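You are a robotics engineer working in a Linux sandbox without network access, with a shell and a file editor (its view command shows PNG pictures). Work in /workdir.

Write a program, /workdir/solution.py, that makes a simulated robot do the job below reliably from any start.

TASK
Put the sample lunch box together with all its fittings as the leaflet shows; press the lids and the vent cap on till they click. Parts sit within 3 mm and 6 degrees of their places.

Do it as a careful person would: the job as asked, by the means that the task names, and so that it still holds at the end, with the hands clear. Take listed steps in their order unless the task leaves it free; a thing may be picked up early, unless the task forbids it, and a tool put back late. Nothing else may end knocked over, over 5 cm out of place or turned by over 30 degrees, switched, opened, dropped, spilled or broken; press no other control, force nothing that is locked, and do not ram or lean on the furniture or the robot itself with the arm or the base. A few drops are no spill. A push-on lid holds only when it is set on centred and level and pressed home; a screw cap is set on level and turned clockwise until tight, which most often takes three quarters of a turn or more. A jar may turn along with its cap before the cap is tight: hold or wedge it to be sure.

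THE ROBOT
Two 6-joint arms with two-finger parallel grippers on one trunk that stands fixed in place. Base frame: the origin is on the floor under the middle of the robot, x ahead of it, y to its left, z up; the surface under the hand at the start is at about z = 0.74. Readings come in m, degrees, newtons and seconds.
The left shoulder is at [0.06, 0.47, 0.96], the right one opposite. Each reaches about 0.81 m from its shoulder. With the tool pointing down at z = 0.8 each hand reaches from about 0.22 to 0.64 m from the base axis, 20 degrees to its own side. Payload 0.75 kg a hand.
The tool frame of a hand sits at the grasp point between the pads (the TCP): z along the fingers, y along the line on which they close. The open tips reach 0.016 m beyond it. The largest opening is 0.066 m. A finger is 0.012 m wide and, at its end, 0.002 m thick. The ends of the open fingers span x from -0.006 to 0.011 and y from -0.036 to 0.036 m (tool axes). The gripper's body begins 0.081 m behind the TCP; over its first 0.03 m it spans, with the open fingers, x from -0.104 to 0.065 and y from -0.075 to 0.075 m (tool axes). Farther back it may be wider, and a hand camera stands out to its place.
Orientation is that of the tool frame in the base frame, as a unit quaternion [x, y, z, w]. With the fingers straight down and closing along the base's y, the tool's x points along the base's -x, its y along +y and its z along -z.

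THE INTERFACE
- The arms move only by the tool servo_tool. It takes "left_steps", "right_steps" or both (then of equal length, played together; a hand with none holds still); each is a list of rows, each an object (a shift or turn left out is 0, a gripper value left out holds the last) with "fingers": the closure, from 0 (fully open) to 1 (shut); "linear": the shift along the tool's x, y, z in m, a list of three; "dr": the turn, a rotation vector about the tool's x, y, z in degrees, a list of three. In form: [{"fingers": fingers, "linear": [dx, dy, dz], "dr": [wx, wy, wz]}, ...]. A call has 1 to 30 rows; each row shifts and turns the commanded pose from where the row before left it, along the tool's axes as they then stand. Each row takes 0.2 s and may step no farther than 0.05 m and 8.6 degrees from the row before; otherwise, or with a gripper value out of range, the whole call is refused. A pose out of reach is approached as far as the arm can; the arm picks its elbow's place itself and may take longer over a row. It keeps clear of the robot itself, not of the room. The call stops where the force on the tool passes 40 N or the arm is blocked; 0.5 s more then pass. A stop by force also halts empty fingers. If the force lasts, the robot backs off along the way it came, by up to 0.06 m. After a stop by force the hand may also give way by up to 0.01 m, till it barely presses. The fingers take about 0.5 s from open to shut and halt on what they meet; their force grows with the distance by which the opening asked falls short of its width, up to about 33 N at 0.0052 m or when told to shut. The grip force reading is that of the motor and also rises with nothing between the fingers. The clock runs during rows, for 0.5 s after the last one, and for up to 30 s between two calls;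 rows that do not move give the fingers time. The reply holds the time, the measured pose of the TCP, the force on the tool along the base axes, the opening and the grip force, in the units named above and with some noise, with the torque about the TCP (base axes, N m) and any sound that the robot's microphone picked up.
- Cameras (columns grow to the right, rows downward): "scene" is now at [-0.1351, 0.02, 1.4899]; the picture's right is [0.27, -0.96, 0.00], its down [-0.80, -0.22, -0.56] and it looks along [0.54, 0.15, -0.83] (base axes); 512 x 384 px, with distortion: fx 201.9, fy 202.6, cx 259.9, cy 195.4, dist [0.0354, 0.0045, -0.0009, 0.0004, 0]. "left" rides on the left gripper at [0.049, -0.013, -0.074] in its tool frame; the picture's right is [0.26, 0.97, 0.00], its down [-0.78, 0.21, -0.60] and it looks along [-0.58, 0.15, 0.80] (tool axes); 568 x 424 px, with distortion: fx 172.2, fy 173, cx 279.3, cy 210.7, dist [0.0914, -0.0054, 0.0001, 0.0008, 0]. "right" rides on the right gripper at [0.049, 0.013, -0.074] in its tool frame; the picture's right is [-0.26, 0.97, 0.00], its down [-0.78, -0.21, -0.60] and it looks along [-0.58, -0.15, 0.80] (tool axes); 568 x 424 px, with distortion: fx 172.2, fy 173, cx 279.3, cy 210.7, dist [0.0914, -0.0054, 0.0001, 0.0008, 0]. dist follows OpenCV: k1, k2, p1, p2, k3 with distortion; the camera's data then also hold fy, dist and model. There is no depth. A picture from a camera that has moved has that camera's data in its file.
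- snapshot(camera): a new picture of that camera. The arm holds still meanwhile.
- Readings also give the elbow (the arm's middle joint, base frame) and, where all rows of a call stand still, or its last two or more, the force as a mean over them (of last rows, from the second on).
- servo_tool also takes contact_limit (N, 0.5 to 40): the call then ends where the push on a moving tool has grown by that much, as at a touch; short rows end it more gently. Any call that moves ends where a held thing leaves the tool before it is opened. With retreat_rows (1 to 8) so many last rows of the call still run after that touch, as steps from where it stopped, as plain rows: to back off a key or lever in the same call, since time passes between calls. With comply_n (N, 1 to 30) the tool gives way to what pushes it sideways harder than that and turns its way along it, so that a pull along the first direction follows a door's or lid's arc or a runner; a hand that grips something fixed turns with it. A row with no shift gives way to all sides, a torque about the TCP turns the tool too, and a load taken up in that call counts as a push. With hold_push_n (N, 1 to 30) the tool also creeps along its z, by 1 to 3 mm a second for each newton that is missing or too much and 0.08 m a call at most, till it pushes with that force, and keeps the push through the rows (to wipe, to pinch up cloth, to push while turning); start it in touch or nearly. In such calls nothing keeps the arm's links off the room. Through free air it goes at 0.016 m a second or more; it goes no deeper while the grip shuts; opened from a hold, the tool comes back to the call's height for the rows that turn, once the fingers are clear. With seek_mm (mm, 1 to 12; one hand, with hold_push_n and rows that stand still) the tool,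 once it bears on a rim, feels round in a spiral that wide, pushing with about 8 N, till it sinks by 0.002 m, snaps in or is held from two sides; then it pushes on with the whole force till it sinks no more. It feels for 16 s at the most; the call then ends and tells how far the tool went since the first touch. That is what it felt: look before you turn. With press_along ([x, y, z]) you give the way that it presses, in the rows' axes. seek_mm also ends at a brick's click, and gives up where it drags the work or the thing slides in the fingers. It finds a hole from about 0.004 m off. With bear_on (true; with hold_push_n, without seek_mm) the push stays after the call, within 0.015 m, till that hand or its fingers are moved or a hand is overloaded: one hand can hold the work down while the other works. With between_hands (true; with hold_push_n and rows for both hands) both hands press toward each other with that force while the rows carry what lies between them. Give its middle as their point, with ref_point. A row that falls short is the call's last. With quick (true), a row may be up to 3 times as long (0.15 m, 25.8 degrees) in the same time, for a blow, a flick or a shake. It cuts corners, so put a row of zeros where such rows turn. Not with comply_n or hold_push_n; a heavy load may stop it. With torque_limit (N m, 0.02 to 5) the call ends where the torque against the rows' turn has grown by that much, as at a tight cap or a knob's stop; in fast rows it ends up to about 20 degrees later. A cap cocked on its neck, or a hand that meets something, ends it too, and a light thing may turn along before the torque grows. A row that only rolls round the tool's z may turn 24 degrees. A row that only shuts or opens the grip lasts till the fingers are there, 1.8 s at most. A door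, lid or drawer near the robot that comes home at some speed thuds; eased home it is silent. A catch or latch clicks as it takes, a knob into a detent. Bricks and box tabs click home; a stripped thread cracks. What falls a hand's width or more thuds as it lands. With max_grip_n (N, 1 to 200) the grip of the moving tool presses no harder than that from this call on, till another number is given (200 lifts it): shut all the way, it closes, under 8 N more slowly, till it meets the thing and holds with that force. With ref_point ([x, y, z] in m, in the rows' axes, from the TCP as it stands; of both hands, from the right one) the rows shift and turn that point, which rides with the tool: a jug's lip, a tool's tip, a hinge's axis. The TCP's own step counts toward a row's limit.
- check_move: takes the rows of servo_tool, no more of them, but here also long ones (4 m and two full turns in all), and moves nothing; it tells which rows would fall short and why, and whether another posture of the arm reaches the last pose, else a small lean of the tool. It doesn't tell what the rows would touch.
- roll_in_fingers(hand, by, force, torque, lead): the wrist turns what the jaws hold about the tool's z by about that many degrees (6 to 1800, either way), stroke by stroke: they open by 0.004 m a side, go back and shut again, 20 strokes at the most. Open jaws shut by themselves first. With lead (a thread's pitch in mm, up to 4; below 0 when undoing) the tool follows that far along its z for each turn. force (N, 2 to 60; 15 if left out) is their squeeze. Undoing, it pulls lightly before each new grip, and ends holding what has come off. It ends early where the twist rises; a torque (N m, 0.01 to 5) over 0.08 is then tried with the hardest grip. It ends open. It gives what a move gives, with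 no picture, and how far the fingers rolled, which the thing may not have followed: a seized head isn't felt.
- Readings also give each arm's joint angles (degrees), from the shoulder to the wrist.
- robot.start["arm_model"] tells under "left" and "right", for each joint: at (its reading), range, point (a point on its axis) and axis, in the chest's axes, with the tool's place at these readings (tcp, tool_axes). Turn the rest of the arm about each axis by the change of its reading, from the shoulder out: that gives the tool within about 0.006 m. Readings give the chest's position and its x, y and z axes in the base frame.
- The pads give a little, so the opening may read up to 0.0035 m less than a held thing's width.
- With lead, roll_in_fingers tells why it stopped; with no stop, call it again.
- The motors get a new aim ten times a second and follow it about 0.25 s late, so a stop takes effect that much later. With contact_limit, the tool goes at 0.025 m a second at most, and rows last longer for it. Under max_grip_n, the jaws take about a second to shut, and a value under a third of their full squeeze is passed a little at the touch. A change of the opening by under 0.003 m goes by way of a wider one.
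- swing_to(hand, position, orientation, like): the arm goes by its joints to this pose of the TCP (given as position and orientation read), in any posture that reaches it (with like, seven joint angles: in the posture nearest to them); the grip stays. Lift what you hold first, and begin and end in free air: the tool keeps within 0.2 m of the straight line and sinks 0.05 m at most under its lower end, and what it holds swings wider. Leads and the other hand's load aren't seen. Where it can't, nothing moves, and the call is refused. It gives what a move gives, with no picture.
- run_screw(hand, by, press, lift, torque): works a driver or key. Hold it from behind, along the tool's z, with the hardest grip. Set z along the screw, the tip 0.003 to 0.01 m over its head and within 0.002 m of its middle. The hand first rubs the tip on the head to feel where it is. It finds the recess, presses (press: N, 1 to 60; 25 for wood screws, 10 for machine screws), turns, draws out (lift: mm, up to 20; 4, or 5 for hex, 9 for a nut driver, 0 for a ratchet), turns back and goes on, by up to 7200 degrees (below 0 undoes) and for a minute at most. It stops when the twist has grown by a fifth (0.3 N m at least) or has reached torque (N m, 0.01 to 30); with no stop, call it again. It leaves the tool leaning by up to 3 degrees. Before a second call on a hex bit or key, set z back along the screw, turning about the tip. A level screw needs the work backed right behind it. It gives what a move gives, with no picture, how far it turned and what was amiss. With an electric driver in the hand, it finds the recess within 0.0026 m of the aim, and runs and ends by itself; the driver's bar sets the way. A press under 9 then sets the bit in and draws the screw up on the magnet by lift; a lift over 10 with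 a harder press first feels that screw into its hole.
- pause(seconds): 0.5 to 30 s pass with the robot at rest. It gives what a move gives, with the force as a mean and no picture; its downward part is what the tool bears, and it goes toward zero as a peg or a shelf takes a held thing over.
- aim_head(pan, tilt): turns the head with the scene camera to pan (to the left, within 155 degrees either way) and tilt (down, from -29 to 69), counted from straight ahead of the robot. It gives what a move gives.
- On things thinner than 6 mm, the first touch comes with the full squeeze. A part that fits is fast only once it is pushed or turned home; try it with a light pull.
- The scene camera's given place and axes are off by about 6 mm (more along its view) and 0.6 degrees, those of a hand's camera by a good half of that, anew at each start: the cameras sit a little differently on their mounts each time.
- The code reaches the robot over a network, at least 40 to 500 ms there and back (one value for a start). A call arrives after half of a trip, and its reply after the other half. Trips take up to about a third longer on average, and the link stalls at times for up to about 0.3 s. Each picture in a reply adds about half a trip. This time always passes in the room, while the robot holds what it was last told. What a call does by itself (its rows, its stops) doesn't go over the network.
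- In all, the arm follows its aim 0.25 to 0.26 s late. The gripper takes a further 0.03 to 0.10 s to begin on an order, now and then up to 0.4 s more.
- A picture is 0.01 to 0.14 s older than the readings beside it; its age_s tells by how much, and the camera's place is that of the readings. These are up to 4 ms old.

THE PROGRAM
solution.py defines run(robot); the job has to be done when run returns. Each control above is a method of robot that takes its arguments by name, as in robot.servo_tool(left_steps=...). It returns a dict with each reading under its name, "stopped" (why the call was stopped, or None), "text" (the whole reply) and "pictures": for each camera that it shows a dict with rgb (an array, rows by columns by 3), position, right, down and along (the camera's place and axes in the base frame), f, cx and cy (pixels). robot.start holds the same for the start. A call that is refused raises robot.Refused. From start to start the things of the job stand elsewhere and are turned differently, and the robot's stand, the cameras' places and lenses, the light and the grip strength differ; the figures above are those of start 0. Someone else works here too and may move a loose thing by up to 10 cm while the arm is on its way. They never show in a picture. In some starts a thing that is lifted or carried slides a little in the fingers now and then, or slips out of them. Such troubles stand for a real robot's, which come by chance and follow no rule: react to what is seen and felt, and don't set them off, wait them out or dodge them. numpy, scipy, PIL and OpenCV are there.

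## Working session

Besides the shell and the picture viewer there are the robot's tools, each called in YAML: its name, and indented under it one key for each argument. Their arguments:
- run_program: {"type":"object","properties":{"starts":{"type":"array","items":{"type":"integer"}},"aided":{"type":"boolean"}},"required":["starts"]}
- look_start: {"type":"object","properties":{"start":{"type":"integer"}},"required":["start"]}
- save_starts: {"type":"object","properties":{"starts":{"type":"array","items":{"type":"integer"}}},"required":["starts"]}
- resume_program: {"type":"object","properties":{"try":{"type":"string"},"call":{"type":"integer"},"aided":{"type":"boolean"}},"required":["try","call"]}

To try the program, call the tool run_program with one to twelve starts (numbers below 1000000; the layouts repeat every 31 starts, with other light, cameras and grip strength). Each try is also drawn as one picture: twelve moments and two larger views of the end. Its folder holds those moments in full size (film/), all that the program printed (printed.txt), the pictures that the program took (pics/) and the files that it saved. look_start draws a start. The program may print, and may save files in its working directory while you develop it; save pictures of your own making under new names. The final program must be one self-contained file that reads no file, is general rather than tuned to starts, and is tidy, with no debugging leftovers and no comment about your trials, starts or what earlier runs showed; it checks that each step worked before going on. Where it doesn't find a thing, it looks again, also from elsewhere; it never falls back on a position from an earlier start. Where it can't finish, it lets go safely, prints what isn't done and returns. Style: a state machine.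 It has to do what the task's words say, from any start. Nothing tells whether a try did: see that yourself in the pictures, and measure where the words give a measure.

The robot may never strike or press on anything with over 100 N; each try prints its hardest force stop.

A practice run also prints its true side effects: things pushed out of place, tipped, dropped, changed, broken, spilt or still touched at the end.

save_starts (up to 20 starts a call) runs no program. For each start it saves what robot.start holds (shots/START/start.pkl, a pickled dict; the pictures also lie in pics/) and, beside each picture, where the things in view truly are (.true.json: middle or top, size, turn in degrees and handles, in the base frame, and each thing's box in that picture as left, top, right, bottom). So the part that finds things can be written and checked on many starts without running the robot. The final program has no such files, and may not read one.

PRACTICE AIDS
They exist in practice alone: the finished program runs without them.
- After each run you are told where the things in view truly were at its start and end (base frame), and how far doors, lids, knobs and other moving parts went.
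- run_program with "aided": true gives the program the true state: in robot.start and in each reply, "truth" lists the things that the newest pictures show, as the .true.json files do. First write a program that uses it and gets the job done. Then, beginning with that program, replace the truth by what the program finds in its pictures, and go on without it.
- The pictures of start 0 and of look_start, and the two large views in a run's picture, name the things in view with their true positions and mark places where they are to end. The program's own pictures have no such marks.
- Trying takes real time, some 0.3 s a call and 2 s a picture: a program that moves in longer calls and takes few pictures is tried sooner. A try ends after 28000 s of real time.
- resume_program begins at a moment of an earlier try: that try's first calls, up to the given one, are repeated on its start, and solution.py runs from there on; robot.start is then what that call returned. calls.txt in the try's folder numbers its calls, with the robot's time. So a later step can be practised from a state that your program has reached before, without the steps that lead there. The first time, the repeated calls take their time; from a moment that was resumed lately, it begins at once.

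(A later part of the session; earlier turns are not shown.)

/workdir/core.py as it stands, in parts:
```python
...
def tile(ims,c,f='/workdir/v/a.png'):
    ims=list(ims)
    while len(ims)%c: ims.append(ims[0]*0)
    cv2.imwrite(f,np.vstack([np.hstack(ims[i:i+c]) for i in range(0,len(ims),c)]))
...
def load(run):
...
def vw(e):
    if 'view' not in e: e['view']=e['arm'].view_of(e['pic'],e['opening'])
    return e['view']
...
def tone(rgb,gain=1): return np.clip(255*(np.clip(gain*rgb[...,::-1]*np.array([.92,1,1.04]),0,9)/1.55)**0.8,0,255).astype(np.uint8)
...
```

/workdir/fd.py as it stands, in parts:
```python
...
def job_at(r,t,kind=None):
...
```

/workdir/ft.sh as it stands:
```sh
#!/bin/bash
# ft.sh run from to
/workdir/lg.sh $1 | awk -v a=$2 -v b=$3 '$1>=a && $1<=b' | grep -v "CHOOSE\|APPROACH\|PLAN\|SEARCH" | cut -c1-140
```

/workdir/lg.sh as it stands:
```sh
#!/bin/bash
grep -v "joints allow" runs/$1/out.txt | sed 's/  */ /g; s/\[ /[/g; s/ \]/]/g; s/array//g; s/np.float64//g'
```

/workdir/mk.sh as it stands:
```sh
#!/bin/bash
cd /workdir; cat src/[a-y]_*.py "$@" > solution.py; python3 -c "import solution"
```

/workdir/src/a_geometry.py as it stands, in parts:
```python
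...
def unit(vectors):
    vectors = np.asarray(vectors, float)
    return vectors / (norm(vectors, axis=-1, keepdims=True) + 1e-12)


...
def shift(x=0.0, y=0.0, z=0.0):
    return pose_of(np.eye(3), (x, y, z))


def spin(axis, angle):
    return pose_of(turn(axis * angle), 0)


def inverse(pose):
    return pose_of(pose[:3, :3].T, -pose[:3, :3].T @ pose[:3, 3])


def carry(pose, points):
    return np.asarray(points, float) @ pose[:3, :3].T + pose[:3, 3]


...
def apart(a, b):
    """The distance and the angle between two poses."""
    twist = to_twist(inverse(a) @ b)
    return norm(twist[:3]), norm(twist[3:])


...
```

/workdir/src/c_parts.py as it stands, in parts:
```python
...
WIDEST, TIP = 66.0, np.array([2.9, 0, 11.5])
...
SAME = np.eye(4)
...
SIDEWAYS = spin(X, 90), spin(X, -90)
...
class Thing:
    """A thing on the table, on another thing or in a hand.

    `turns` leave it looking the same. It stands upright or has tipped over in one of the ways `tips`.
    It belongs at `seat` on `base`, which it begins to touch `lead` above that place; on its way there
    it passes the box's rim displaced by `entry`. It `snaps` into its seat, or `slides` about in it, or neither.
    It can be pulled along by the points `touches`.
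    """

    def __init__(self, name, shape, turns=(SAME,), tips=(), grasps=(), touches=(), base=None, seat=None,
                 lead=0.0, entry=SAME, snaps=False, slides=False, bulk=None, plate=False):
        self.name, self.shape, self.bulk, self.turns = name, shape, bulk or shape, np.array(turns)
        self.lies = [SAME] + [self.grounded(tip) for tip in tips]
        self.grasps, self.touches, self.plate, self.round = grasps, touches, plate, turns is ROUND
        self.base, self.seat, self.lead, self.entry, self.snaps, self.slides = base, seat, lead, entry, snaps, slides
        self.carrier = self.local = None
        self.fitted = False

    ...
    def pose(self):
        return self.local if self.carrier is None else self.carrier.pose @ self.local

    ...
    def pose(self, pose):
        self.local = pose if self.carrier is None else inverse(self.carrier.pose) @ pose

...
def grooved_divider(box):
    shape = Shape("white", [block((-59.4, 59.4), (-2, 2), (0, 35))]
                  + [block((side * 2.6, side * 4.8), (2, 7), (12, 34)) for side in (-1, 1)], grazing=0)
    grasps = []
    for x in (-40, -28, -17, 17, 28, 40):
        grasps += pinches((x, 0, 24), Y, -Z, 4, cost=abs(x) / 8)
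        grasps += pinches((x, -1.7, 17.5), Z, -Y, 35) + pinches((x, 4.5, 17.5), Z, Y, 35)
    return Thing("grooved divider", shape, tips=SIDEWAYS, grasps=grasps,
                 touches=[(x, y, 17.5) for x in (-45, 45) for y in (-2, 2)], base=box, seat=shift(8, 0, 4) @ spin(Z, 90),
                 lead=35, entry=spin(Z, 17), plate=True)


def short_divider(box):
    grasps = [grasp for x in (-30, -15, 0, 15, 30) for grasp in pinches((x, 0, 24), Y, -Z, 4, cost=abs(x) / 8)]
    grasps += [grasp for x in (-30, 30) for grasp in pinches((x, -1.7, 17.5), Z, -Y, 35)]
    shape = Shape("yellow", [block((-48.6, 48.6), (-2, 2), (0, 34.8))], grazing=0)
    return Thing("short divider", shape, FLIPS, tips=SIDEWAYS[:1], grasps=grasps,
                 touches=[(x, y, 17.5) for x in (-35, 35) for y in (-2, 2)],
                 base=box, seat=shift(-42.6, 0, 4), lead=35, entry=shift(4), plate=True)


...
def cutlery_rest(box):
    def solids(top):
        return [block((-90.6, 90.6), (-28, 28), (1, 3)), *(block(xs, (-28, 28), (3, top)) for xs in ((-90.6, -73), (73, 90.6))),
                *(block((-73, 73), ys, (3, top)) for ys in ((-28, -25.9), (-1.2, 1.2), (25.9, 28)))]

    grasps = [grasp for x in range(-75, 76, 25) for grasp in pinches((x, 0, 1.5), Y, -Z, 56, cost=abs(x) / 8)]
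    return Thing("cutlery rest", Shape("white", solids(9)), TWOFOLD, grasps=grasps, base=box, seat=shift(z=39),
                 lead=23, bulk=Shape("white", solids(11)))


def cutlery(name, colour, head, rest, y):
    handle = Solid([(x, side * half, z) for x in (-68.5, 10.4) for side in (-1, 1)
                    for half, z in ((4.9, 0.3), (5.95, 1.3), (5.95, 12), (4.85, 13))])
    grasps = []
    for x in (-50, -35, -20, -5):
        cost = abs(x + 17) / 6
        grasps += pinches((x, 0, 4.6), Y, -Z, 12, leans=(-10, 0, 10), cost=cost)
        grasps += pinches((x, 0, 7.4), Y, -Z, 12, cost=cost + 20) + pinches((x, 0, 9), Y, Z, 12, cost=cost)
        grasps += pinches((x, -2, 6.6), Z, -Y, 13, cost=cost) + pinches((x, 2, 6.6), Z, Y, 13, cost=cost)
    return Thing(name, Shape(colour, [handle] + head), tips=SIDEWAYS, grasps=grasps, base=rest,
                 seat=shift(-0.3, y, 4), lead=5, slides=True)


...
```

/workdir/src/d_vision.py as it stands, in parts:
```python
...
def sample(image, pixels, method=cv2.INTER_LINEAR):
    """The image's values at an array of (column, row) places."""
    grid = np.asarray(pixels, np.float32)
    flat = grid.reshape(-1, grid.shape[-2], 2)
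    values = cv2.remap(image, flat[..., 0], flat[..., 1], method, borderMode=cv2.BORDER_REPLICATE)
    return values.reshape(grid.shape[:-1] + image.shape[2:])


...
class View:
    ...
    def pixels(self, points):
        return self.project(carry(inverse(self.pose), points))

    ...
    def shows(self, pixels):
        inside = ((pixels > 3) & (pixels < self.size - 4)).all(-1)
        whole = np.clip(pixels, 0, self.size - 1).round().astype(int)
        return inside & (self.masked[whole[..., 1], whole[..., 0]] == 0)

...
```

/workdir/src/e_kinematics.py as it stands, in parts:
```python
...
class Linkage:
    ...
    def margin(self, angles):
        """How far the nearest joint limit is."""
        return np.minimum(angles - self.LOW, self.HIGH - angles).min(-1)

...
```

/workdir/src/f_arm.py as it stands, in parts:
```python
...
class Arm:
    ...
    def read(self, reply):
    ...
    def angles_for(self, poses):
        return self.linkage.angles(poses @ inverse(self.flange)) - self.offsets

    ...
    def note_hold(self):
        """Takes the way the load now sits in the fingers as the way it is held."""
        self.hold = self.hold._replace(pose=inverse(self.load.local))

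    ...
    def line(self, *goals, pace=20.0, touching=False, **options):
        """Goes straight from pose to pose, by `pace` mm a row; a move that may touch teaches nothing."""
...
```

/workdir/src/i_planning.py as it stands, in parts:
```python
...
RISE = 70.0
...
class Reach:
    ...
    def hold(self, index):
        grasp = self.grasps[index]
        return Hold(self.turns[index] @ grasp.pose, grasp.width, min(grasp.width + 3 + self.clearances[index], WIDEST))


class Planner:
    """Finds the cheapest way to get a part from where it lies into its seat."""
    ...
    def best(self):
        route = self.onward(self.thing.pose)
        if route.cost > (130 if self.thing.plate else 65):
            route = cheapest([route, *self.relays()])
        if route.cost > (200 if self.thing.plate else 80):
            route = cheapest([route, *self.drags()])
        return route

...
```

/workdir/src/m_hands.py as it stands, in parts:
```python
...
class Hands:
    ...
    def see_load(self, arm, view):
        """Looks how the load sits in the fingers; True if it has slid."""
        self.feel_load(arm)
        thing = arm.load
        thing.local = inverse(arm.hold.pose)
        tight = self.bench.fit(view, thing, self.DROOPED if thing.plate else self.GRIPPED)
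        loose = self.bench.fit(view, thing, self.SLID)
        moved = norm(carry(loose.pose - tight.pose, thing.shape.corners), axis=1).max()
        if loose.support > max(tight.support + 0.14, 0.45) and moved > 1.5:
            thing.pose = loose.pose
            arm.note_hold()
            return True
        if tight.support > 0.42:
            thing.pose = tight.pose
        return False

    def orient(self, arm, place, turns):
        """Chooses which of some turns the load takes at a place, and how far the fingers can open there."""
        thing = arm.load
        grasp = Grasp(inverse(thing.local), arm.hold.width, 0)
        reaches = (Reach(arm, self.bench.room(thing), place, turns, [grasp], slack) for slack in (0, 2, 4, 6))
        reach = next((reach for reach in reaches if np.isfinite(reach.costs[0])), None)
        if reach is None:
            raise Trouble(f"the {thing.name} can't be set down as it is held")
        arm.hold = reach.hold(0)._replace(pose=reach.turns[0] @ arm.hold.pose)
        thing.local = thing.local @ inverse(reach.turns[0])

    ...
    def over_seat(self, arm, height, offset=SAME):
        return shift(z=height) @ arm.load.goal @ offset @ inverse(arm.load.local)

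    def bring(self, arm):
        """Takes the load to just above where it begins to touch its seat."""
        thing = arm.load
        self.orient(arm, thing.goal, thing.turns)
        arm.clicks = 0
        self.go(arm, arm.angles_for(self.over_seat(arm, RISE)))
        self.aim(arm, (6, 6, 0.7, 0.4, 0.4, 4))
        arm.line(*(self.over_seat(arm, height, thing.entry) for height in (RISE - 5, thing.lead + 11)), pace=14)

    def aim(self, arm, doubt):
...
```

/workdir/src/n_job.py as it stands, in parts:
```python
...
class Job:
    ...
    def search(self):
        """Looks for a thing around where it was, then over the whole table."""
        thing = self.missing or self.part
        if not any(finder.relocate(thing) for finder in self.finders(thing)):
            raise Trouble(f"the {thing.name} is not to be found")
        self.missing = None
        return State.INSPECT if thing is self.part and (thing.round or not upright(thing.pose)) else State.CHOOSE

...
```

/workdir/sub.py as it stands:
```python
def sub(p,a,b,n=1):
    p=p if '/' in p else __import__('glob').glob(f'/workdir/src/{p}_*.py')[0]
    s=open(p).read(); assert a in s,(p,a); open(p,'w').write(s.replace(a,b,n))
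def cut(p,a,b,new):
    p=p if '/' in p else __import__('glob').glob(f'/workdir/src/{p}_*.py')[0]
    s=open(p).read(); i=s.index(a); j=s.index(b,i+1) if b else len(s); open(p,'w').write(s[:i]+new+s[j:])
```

```bash
cd /workdir && ./ft.sh 026_start25 190 246 | grep -v "loose" | cut -c1-120; echo; ./ft.sh 026_start66 535 600 | grep -v "loose"| cut -c1-120
```

```text
200 fit#22 grooved divider 0.89 132 d [0.8 0. 0.1 0. -0. 0.] err [-2.4 2.2 0.6] tilt 0
200 PICK
202 line dz -51 miss [0.6 0.2 0.6] w 34.0
202 fit#23 grooved divider 0.87 146 d [-0.2 -0.5 0.1 -0. -0.1 0.] err [-2.6 1.7 0.6] tilt 0
203 grip 14.00 -> 14.00 0.00
205 line dz -21 miss [0.6 -0.8 0.6] w 14.0
207 grip 0.00 -> 2.80 33.30
209 line dz 70 miss [-1.3 0.1 -1.8] w 2.8
209 fit#24 grooved divider tight 0.88 124 d [0.2 1.3 1.2 0.9 -0.2 0.2] err [-2.6 0.7 1.] tilt 0
209 BRING
214 fit#25 grooved divider tight 0.85 121 d [1.3 0. 1. -0.2 -1.3 0.3] err [-2.5 2.4 -0.] tilt 1
214 fit#25 box 0.79 330 d [0.2 0.2 -0.1 0.1 0.2 -0.1] err [-2.6 2.4 0.5] tilt 0
217 line dz -23 miss [2.4 2.6 2.2] w 2.8
217 LOWER
220 line dz -3 miss [-0.6 -3.2 3.6] w 2.8
220 fit#26 grooved divider tight 0.87 137 d [-2. 0.4 -2.3 0.3 9.2 1.] err [-3. 2.3 -0.3] tilt 12
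220 fit#26 box 0.76 304 d [-2.8 0.2 -0. 0.1 0.2 -0.8] err [-2.4 2.7 0.6] tilt 0
224 line dz -13 miss [2.3 -4.4 13.1] w 2.8
226 line dz -22 miss [4.1 -6.1 19.4] w 2.8
226 LOWER
227 line dz -2 miss [1.4 -3.4 3.3] w 2.8
227 fit#27 grooved divider tight 0.85 142 d [-3.6 0.2 -5.7 0.5 16.7 0.8] err [-2.7 1.8 -1.] tilt 10
227 fit#27 box 0.84 321 d [-1.6 2.3 -0.2 0.2 0.2 -0.4] err [-3. 1.9 0.4] tilt 0
230 line dz -12 miss [2.7 -4.4 10.7] w 2.8
232 line dz -20 miss [2. -5.7 14.4] w 2.9
232 LOWER
233 line dz 3 miss [-1.8 2.1 -6.3] w 2.8
233 fit#28 grooved divider tight 0.75 142 d [-3.3 0.4 -6.2 0.3 16. 1.2] err [-2.9 2.5 -1.8] tilt 5
233 fit#28 box 0.84 326 d [-3.6 8.6 0.8 0. 1. 0.2] err [-2.6 2.6 0.4] tilt 1
236 line dz 0 miss [-0.9 -1. 0.1] w 2.8
237 line dz -9 miss [1. -1.5 4.2] w 2.8
237 LOWER
238 line dz 13 miss [-0.5 -0. -2.3] w 2.8
238 fit#29 grooved divider tight 0.83 141 d [-2.8 0.3 -5.3 0.4 15.5 0.9] err [-2.4 2.6 -1.1] tilt 3
238 fit#29 box 0.88 324 d [-1.3 6.6 -0.3 0.2 0.2 0.3] err [-2.8 2.2 0.3] tilt 0
241 line dz -8 miss [-0.4 -0.6 0.3] w 2.8
242 line dz -9 miss [0.5 0.3 2.2] w 2.8
244 line dz -16 miss [0.6 -0. 1.2] w 2.8
246 line dz -17 miss [1.6 -0.9 8.] w 2.8

537 fit#57 orange pot tight 0.76 74 d [-1.1 -0. 0.3 -0. 0.1 -0.] err [-2. 2.8 1.9] tilt 0
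540 line dz -71 miss [-1.8 -0.5 2.] w 34.8
543 grip 46.00 -> 45.80 0.20
545 line dz 70 miss [-0.1 0.7 -0.1] w 45.8
545 route DIRECT left 28.46 open 46 at [-0. -0. 23.6] tilt 15.00
559 fit#58 orange pot 0.86 99 d [-0.9 -1.3 0.1 0. 0. -0.2] err [-1.9 1.7 0.8] tilt 0
559 PICK
561 line dz -50 miss [-1.2 -0.1 -1.5] w 66.0
561 fit#59 orange pot 0.89 110 d [-0.1 -0.2 0.9 0.1 0. 0.] err [-2. 1.5 1.6] tilt 0
562 grip 46.00 -> 46.00 0.00
564 line dz -17 miss [-0.6 1.6 -2.1] w 46.0
566 grip 0.00 -> 34.30 33.60
568 line dz 70 miss [0.3 -0. -0.2] w 34.3
568 fit#60 orange pot tight 0.91 79 d [-0.1 -0.4 0.5 0.2 -0. 0.] err [-1.5 2.2 2.1] tilt 1
568 BRING
581 fit#61 orange pot tight 0.85 78 d [0.4 0.1 0.4 -0.1 0.2 -0.] err [-2.6 4. 1.3] tilt 1
581 fit#61 box 0.71 251 d [-0.6 0.5 0.3 -0.1 0.1 0.5] err [-4.2 3.9 0.9] tilt 0
583 line dz -58 miss [-2. -0.6 -0.4] w 34.3
583 LOWER
584 line dz -1 miss [0.8 -0.8 0.3] w 34.3
584 fit#62 orange pot tight 0.66 78 d [0.3 0.1 0.5 -0. 0.2 0.] err [-3. 4.2 1.8] tilt 1
584 fit#62 box 0.67 175 d [0.3 0.1 -0.2 -0.1 0. -0.1] err [-3.9 4. 0.4] tilt 0
587 line dz -9 miss [0. -2.3 2.4] w 34.3
588 line dz -11 miss [1.7 -2.4 6.8] w 34.3
588 LOWER
590 line dz 10 miss [-0.7 0.1 -0.3] w 34.3
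590 fit#63 orange pot tight 0.65 78 d [0.3 0.1 0.5 -0. 0.2 0.] err [-2.8 4. 1.5] tilt 1
590 fit#63 box 0.69 166 d [-2. 0.3 -0.1 -0.1 0. -0.7] err [-2.9 4.3 0.5] tilt 0
592 line dz -8 miss [-0.9 -1.6 1.1] w 34.3
593 line dz -10 miss [1.6 -2.6 6.4] w 34.3
593 LOWER
594 line dz 10 miss [-0.8 -1.2 0.6] w 34.3
594 fit#64 orange pot tight 0.70 78 d [0.4 0.1 0.5 -0. 0.2 0.] err [-2.8 4.6 1.4] tilt 1
594 fit#64 box 0.71 169 d [-1.6 0.7 -0.2 -0.1 0.1 -0.4] err [-3.5 5. 0.4] tilt 0
596 line dz -9 miss [0.4 -0.9 -1.6] w 34.3
597 line dz -7 miss [2. -2.3 6.6] w 34.3
597 LOWER
598 line dz 10 miss [0.3 -1.9 -0.2] w 34.3
598 fit#65 orange pot tight 0.69 78 d [0.4 0.1 0.5 -0. 0.2 0.] err [-2.8 4.8 1.6] tilt 1
598 fit#65 box 0.69 168 d [-1.4 -0.2 -0.2 -0.1 0.1 -0.1] err [-2.9 4.8 0.4] tilt 0
600 line dz -8 miss [1.1 -1.7 1.3] w 34.3
```

```bash
cd /workdir && ./ft.sh 026_start69 588 622 | cut -c1-130
```

```text
589 line dz -7 miss [0.5 0.1 0.7] w 55.2
591 line dz -10 miss [2.4 -2.7 5.1] w 55.2
591 LOWER
592 line dz 12 miss [0.6 -1.6 1.3] w 55.2
592 fit#71 cutlery rest tight 0.95 292 d [0. 0.1 -0. -0.2 0.2 0.] err [2.9 3.7 0.4] tilt 1
592 fit#71 cutlery rest loose 0.95 293 d [0. 0.2 -0. -0.2 0.2 0.] err [2.8 3.7 0.4] tilt 1
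592 fit#71 box 0.78 168 d [0.1 0. 0.1 0.2 0.1 0.] err [2.8 3.2 0.7] tilt 0
595 line dz -9 miss [1. -1.9 1.7] w 55.2
597 line dz -11 miss [1.7 -2.2 2.5] w 55.2
599 line dz -20 miss [3.6 -3.7 12.] w 55.2
599 LOWER
601 line dz 23 miss [-0.7 -0.2 2.9] w 55.2
601 fit#72 cutlery rest tight 0.93 270 d [0. -0.6 0.3 -6.2 0. -0.1] err [2.8 3. 0.8] tilt 7
601 fit#72 cutlery rest loose 0.96 279 d [-0. 0.1 0.2 -6.6 -0. -0.] err [2.8 3.8 0.6] tilt 7
601 fit#72 box 0.75 172 d [-0.9 2.1 0.4 0.2 0.1 0.7] err [2.9 3.3 1.] tilt 0
604 line dz -11 miss [-9.5 11.6 -2.1] w 55.2
606 line dz -7 miss [-10.3 10.6 -0.1] w 55.2
609 TEXT stopped in row 7 (left hand): the force on the tool passed its limit at 40 N (the readings are from after the stop); the 
609 RECOVER !! the left arm was halted
610 line dz 13 miss [-3. 2.3 -6.1] w 55.2
610 LAY_DOWN
618 fit#73 cutlery rest tight 0.82 298 d [-0.7 1.4 2.8 0.7 0.4 0.] err [1.5 6.4 -0.9] tilt 7
618 fit#73 cutlery rest loose 0.87 295 d [-0.4 1.3 3.7 0.2 -0.1 0.2] err [1.7 6.3 -0.] tilt 7
622 line dz -76 miss [0.4 -1.8 2.4] w 55.2
```

```bash
cd /workdir && cat > ms.py <<'E'
import re,glob,sys,numpy as np
np.set_printoptions(precision=2,suppress=True)
seq=[];pre=[]
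for f in sorted(glob.glob(f'runs/{sys.argv[1]}*/out.txt')):
    blocks=re.split(r'\n\d+ (?=[A-Z_]+\b)',open(f).read()); part=None
    for b,nx in zip(blocks,blocks[1:]):
        if b.startswith('PLAN'): part=b.split('\n')[0][5:]
        if not b.startswith('LOWER'): continue
        M=[(float(m[1]),np.array(m[2].split(),float)) for m in re.finditer(r'line dz (\S+) miss \[(.*?)\]',b)]
        if len(M)<3: continue
        z=[i for i in range(2,len(M)) if abs(M[i][0])<.6]
        for i in z: seq.append((np.hypot(*M[i-1][1][:2]),np.hypot(*M[i][1][:2]),M[i][1][2]))
        k=1
        while k+1<len(M) and abs(M[k+1][0])<(.6 if len(sys.argv)<3 else 4): k+=1
        pre.append((part,np.hypot(*M[k][1][:2]),M[k][1][2],not nx.startswith('LOWER')))
S=np.array(seq)
for lo,hi in((0,.8),(.8,1.3),(1.3,2),(2,9)):
    s=S[(S[:,0]>=lo)&(S[:,0]<hi)]; print('before',lo,hi,len(s),'after',np.percentile(s[:,1],[25,50,75,90]) if len(s) else '','z',s[:,2].std())
for g in ('divider','pot$','pot lid','rest','box lid','cap'):
    p=np.array([x[1:] for x in pre if re.search(g,x[0])],float)
    print(g,len(p),'miss',np.percentile(p[:,0],[25,50,75,90]),'zs %.1f'%p[:,1].std(),*['%s:%d/%d'%(hi,p[(p[:,0]>=lo)&(p[:,0]<hi),2].sum(),((p[:,0]>=lo)&(p[:,0]<hi)).sum()) for lo,hi in((0,.6),(.6,1.2),(1.2,2),(2,99))])
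E
python3 ms.py 02[56]; cat > /tmp/q.py <<'E'
from fd import *
j,t=job_at('026_start25',218); a=j.arm; H=j.hands
for e in (spin(Z,17),SAME,spin(Z,-17),spin(Z,-24),spin(Z,24)):
    q=a.angles_for(H.over_seat(a,46,e)); print(q,a.linkage.margin(q))
j,t=job_at('026_start66',585); print(j.arm.angles)
j,t=job_at('026_start69',600); print(j.arm.angles)
E
PYTHONPATH=. python3 /tmp/q.py
```

```text
before 0 0.8 94 after [0.37 0.54 0.78 0.97] z 0.3985899206614169
before 0.8 1.3 79 after [0.5  0.73 1.02 1.29] z 0.37681994415004805
before 1.3 2 44 after [0.44 0.75 1.12 1.36] z 0.49976750793090896
before 2 9 11 after [0.5  0.72 0.91 1.32] z 0.7851935593341521
divider 56 miss [0.71 1.25 2.   2.41] zs 2.7 0.6:7/8 1.2:18/19 2:12/14 99:11/15
pot$ 63 miss [0.86 1.43 1.99 2.41] zs 1.9 0.6:7/8 1.2:12/15 2:19/24 99:10/16
pot lid 98 miss [0.73 1.09 1.53 2.05] zs 1.5 0.6:8/18 1.2:20/38 2:13/31 99:7/11
rest 34 miss [0.96 1.51 1.99 2.56] zs 1.5 0.6:2/4 1.2:5/9 2:11/13 99:6/8
box lid 33 miss [0.86 1.39 1.7  2.03] zs 1.2 0.6:3/5 1.2:5/6 2:11/17 99:3/5
cap 36 miss [1.08 1.5  1.8  2.01] zs 2.1 0.6:5/6 1.2:3/7 2:12/18 99:2/5Traceback (most recent call last):
  File "/tmp/q.py", line 1, in <module>
    from fd import *
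  File "/workdir/fd.py", line 2, in <module>
    from core import *
  File "/workdir/core.py", line 2, in <module>
    for f in sorted(glob.glob('/workdir/src/[a-y]_*.py')): exec(compile(open(f).read(),f,'exec'))
                                                           ~~~~^^^^^^^^^^^^^^^^^^^^^^^^^^^^^^^^^^
  File "/workdir/src/a_geometry.py", line 11, in <module>
    import cv2
ModuleNotFoundError: No module named 'cv2'
```

```bash
cd /workdir && cp /tmp/q.py q.py && python3 q.py; cat > ms2.py <<'E'
import re,glob,sys,numpy as np
np.set_printoptions(precision=2,suppress=True)
A=[];B=[];C=[]
for f in sorted(glob.glob(f'runs/{sys.argv[1]}*/out.txt')):
    blocks=re.split(r'\n\d+ (?=[A-Z_]+\b)',open(f).read()); part=None; last=None
    for b,nx in zip(blocks,blocks[1:]):
        if b.startswith('PLAN'): part=b.split('\n')[0][5:]; last=None
        if not b.startswith('LOWER'): continue
        M=[np.array(m[2].split(),float) for m in re.finditer(r'line dz (\S+) miss \[(.*?)\]',b)]
        if len(M)<3 or abs(M[1]).max()>6: continue
        if not nx.startswith('LOWER') and part in('spoon','fork','cutlery rest'): A.append((M[1],M[2]))
        if last is not None: B.append((last,M[1]))
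        C.append((M[0],M[1])); last=M[1]
for n,D in(('next step',A),('next try',B),('first step',C)):
    D=np.array(D); print(n,len(D),'slope',(D[:,0]*D[:,1]).sum(0)/(D[:,0]**2).sum(0),'mean',D.mean(0).ravel(),'sd',D.std(0).ravel())
E
python3 ms2.py 02[356]
```

```text
[-55.4  65.1  27.4  16.   82.4 103. ] -3.594331552394401
[-54.3  55.2  46.8  14.5  68.1 117.9] 13.751008934425528
[-52.5  50.1  56.9  11.   58.9 136.3] 18.94012778996514
[-51.6  48.6  59.7   8.9  56.1 144.8] 20.35844297260553
[-55.6  73.4  10.9  16.4  92.5  98.6] -20.08354419854603
[-51.4  58.   47.9  12.3  62.9 127.8]
[ -44.6   61.8   36.3   -5.5   76.3 -136.2]
next step 97 slope [0.44 0.14 0.03] mean [ 0.12  0.32 -0.53  0.38 -0.25  1.26] sd [1.03 1.17 1.47 0.87 0.78 1.46]
next try 132 slope [0.38 0.23 0.1 ] mean [ 0.24 -0.12  0.45  0.12 -0.12  0.11] sd [1.04 0.95 1.63 1.   1.06 1.69]
first step 483 slope [0.15 0.23 0.1 ] mean [-0.1   0.07 -0.27  0.01  0.02 -0.24] sd [0.75 0.84 1.41 1.01 1.05 1.62]
```

```bash
cd /workdir && cat > e.py <<'E'
from sub import *
sub('c','seat=shift(-0.3, y, 4)','seat=shift(-0.7, y, 4)')
sub('c','leans=(-10, 0, 10)','leans=(-20, -10, 0, 10, 20)')
sub('c','''tips=SIDEWAYS, grasps=grasps, base=rest,
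                 seat=''','''tips=SIDEWAYS, grasps=grasps,
                 touches=[(-60, 0, 13), (0, 0, 13)], base=rest, seat=''')
sub('c','''TWOFOLD, grasps=grasps, base=box, seat=shift(z=39),
                 lead=23,''','''TWOFOLD, grasps=grasps, touches=[(-82, 0, 9), (82, 0, 9)],
                 base=box, seat=shift(z=39), lead=23,''')
sub('c','entry=spin(Z, 17)','entries=(spin(Z, 21), spin(Z, -21))')
sub('c','entry=shift(4)','entries=(shift(4),)')
sub('c','entry=SAME,','entries=(SAME,),')
sub('c','''        self.base, self.seat, self.lead, self.entry, self.snaps, self.slides = base, seat, lead, entry, snaps, slides
''','''        self.base, self.seat, self.lead, self.entries = base, seat, lead, entries
        self.snaps, self.slides = snaps, slides
''')
sub('c','''displaced by `entry`. It `snaps` into its seat, or `slides` about in it, or neither.
    It can''','''displaced by one of the `entries`. It `snaps` into its seat, or `slides` about
    in it, or neither. It can''')
sub('m','''        arm.line(*(self.over_seat(arm, height, thing.entry) for height in (RISE - 5, thing.lead + 11)), pace=14)
''','''        entry = max(thing.entries, key=lambda entry: arm.linkage.margin(arm.angles_for(self.over_seat(arm, 50, entry))))
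        arm.line(*(self.over_seat(arm, height, entry) for height in (RISE, thing.lead + 11)), pace=14)
''')
cut('m','''        if loose.support > max(tight.support''','''    def orient''','''        slid = loose.support > max(tight.support + 0.14, 0.45) and moved > 1.5
        if slid or tight.support > 0.42:
            thing.pose = (loose if slid else tight).pose
            slid |= apart(thing.local, inverse(arm.hold.pose))[1] > 4
        if slid:
            arm.note_hold()
        return slid

''')
E
python3 e.py; cat > q.py <<'E'
from fd import *
j,t=job_at('026_start66',1015,'plan'); p=j.part; b=j.bench.box
P0=p.pose
for dx in (0,4,8,11):
    p.pose=shift(dx)@P0
    print(p.name,carry(inverse(b.pose)@p.pose,[(-68,0,0),(0,0,0),(70,0,0)])[:,:2].ravel())
    t0=time.time(); r=Planner(j.arms,j.bench,p).best(); print('  ',r.cost,r.way,r.arm and r.arm.side,r.hold and (r.hold.opening,carry(r.hold.pose,TIP),r.hold.pose[:3,2]),r.spot is not None and (r.spot[:2,3]-p.pose[:2,3],apart(r.spot,p.pose)),time.time()-t0)
E
OMP_NUM_THREADS=1 python3 q.py
```

```text
fork [-27.  -88.   40.7 -81.4 110.3 -74.7]
   70.7458078664242 Way.DIRECT left (np.int64(22), array([-35. ,   0. ,   9.8]), array([ 0.2,  0.3, -0.9])) False 4.881489276885986
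fork [-27.6 -84.   40.1 -77.5 109.8 -70.7]
   75.62669051179265 Way.DIRECT left (np.int64(19), array([-35. ,   0. ,   9.8]), array([ 0.2,  0.3, -0.9])) False 3.34124755859375
fork [-28.1 -80.1  39.6 -73.5 109.2 -66.8]
   76.69556052076517 Way.DRAG left (0, array([-0.6, -1.8, 17.1]), array([ 0.1,  0.4, -0.9])) (array([-31.8, -31.8]), (np.float64(45.000614758778674), np.float64(0.8229744296887135))) 12.757371664047241
fork [-28.5 -77.1  39.2 -70.5 108.8 -63.8]
   81.86630095230524 Way.DRAG left (0, array([ 0.1, -1.8, 17.1]), array([-0. ,  0.4, -0.9])) (array([-43.5, -11.6]), (np.float64(45.000530854226646), np.float64(1.1797909486155902))) 6.781425476074219
```

```bash
cd /workdir && cat > e.py <<'E'
from sub import *
sub('i','if route.cost > (200 if self.thing.plate else 80):','if route.cost > (200 if self.thing.plate else 80) and not self.thing.toppled:')
E
python3 e.py; ls shots | tr '\n' ' '; ls -d start* looks* 2>/dev/null | tr '\n' ' '; cat > q.py <<'E'
from core import *
L=pickle.load(open('runs/026_start62/log.pkl','rb'))['log']
for n,t in L[-1]['truth'].items():
    if 'leaf' in n or 'card' in n or 'sheet' in n: print(t)
print(list(L[-1]['truth']))
E
python3 q.py
```

```text
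0 1 10 11 12 13 14 15 16 17 18 19 2 20 21 22 23 24 25 26 27 28 29 3 30 4 5 6 7 8 9 start0 {'name': 'lunch box leaflet', 'centre': [0.802, -0.004, 0.873], 'size': [0.42, 0.193, 0.265], 'yaw': -90.0, 'tilt': 0, 'foot_top_z': [0.74, 1.005]}
['sample lunch box', 'grooved divider', 'short divider', 'orange sauce pot', 'purple sauce pot', 'cutlery rest', 'thick spoon', 'thick fork', 'orange pot lid', 'purple pot lid', 'lunch box lid', 'vent cap', 'two numeral', 'yuan sign', 'seven numeral', 'nine numeral', 'yellow pane', 'lantern roof', 'four numeral', 'divider holder', 'numeral rail', 'red pane', 'numeral holder', 'one numeral', 'lunch box leaflet']
```

```bash
cd /workdir && cat > lf.py <<'E'
from core import *
ims={}
for f in sorted(glob.glob('runs/02[1-6]*/log.pkl')):
    r=f.split('/')[1]; k=int(r[9:])%31
    if k in ims: continue
    L=load(r); t=L[-1]['truth'].get('lunch box leaflet')
    if not t: print('none',r); continue
    c=1000*np.array(t['centre']); up=unit([t['size'][1],0,t['size'][2]]); u,w=np.meshgrid(np.linspace(215,-215,260),np.linspace(160,-160,190))
    G=c+u[...,None]*Y+w[...,None]*up
    def score(e):
        v=vw(e); g=G[::15,::15]; q=carry(inverse(v.pose),g); px=v.pixels(g); ok=v.shows(px)&(q[...,2]>50)
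        return ok.mean()**4*abs(cv2.contourArea(px[[0,0,-1,-1],[0,-1,-1,0]].astype(np.float32)))
    e=max(L,key=score); v=vw(e); im=tone(sample(v.rgb,v.pixels(G),cv2.INTER_CUBIC)).copy(); cv2.putText(im,str(k),(2,12),0,.45,(0,0,255)); ims[k]=im
print(len(ims)); tile([ims[k] for k in sorted(ims)],6)
E
OMP_NUM_THREADS=1 python3 lf.py
```

```text
30
```

View /workdir/v/a.png

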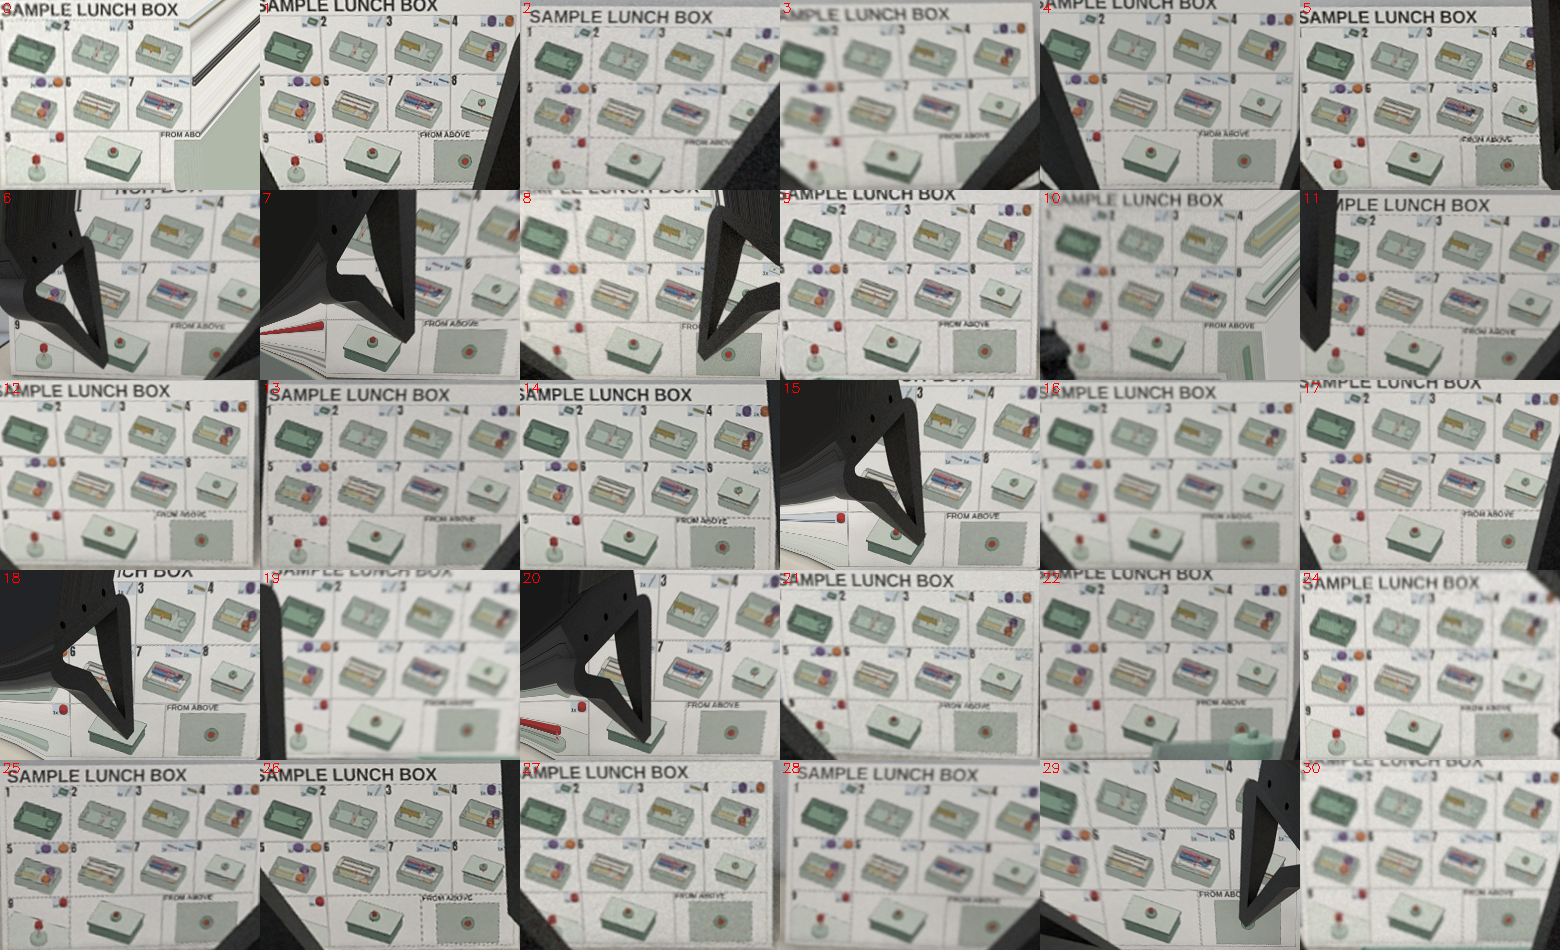

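```bash
cd /workdir && ./mk.sh exp/common.py exp/log.py && echo ok
```

```text
ok
```

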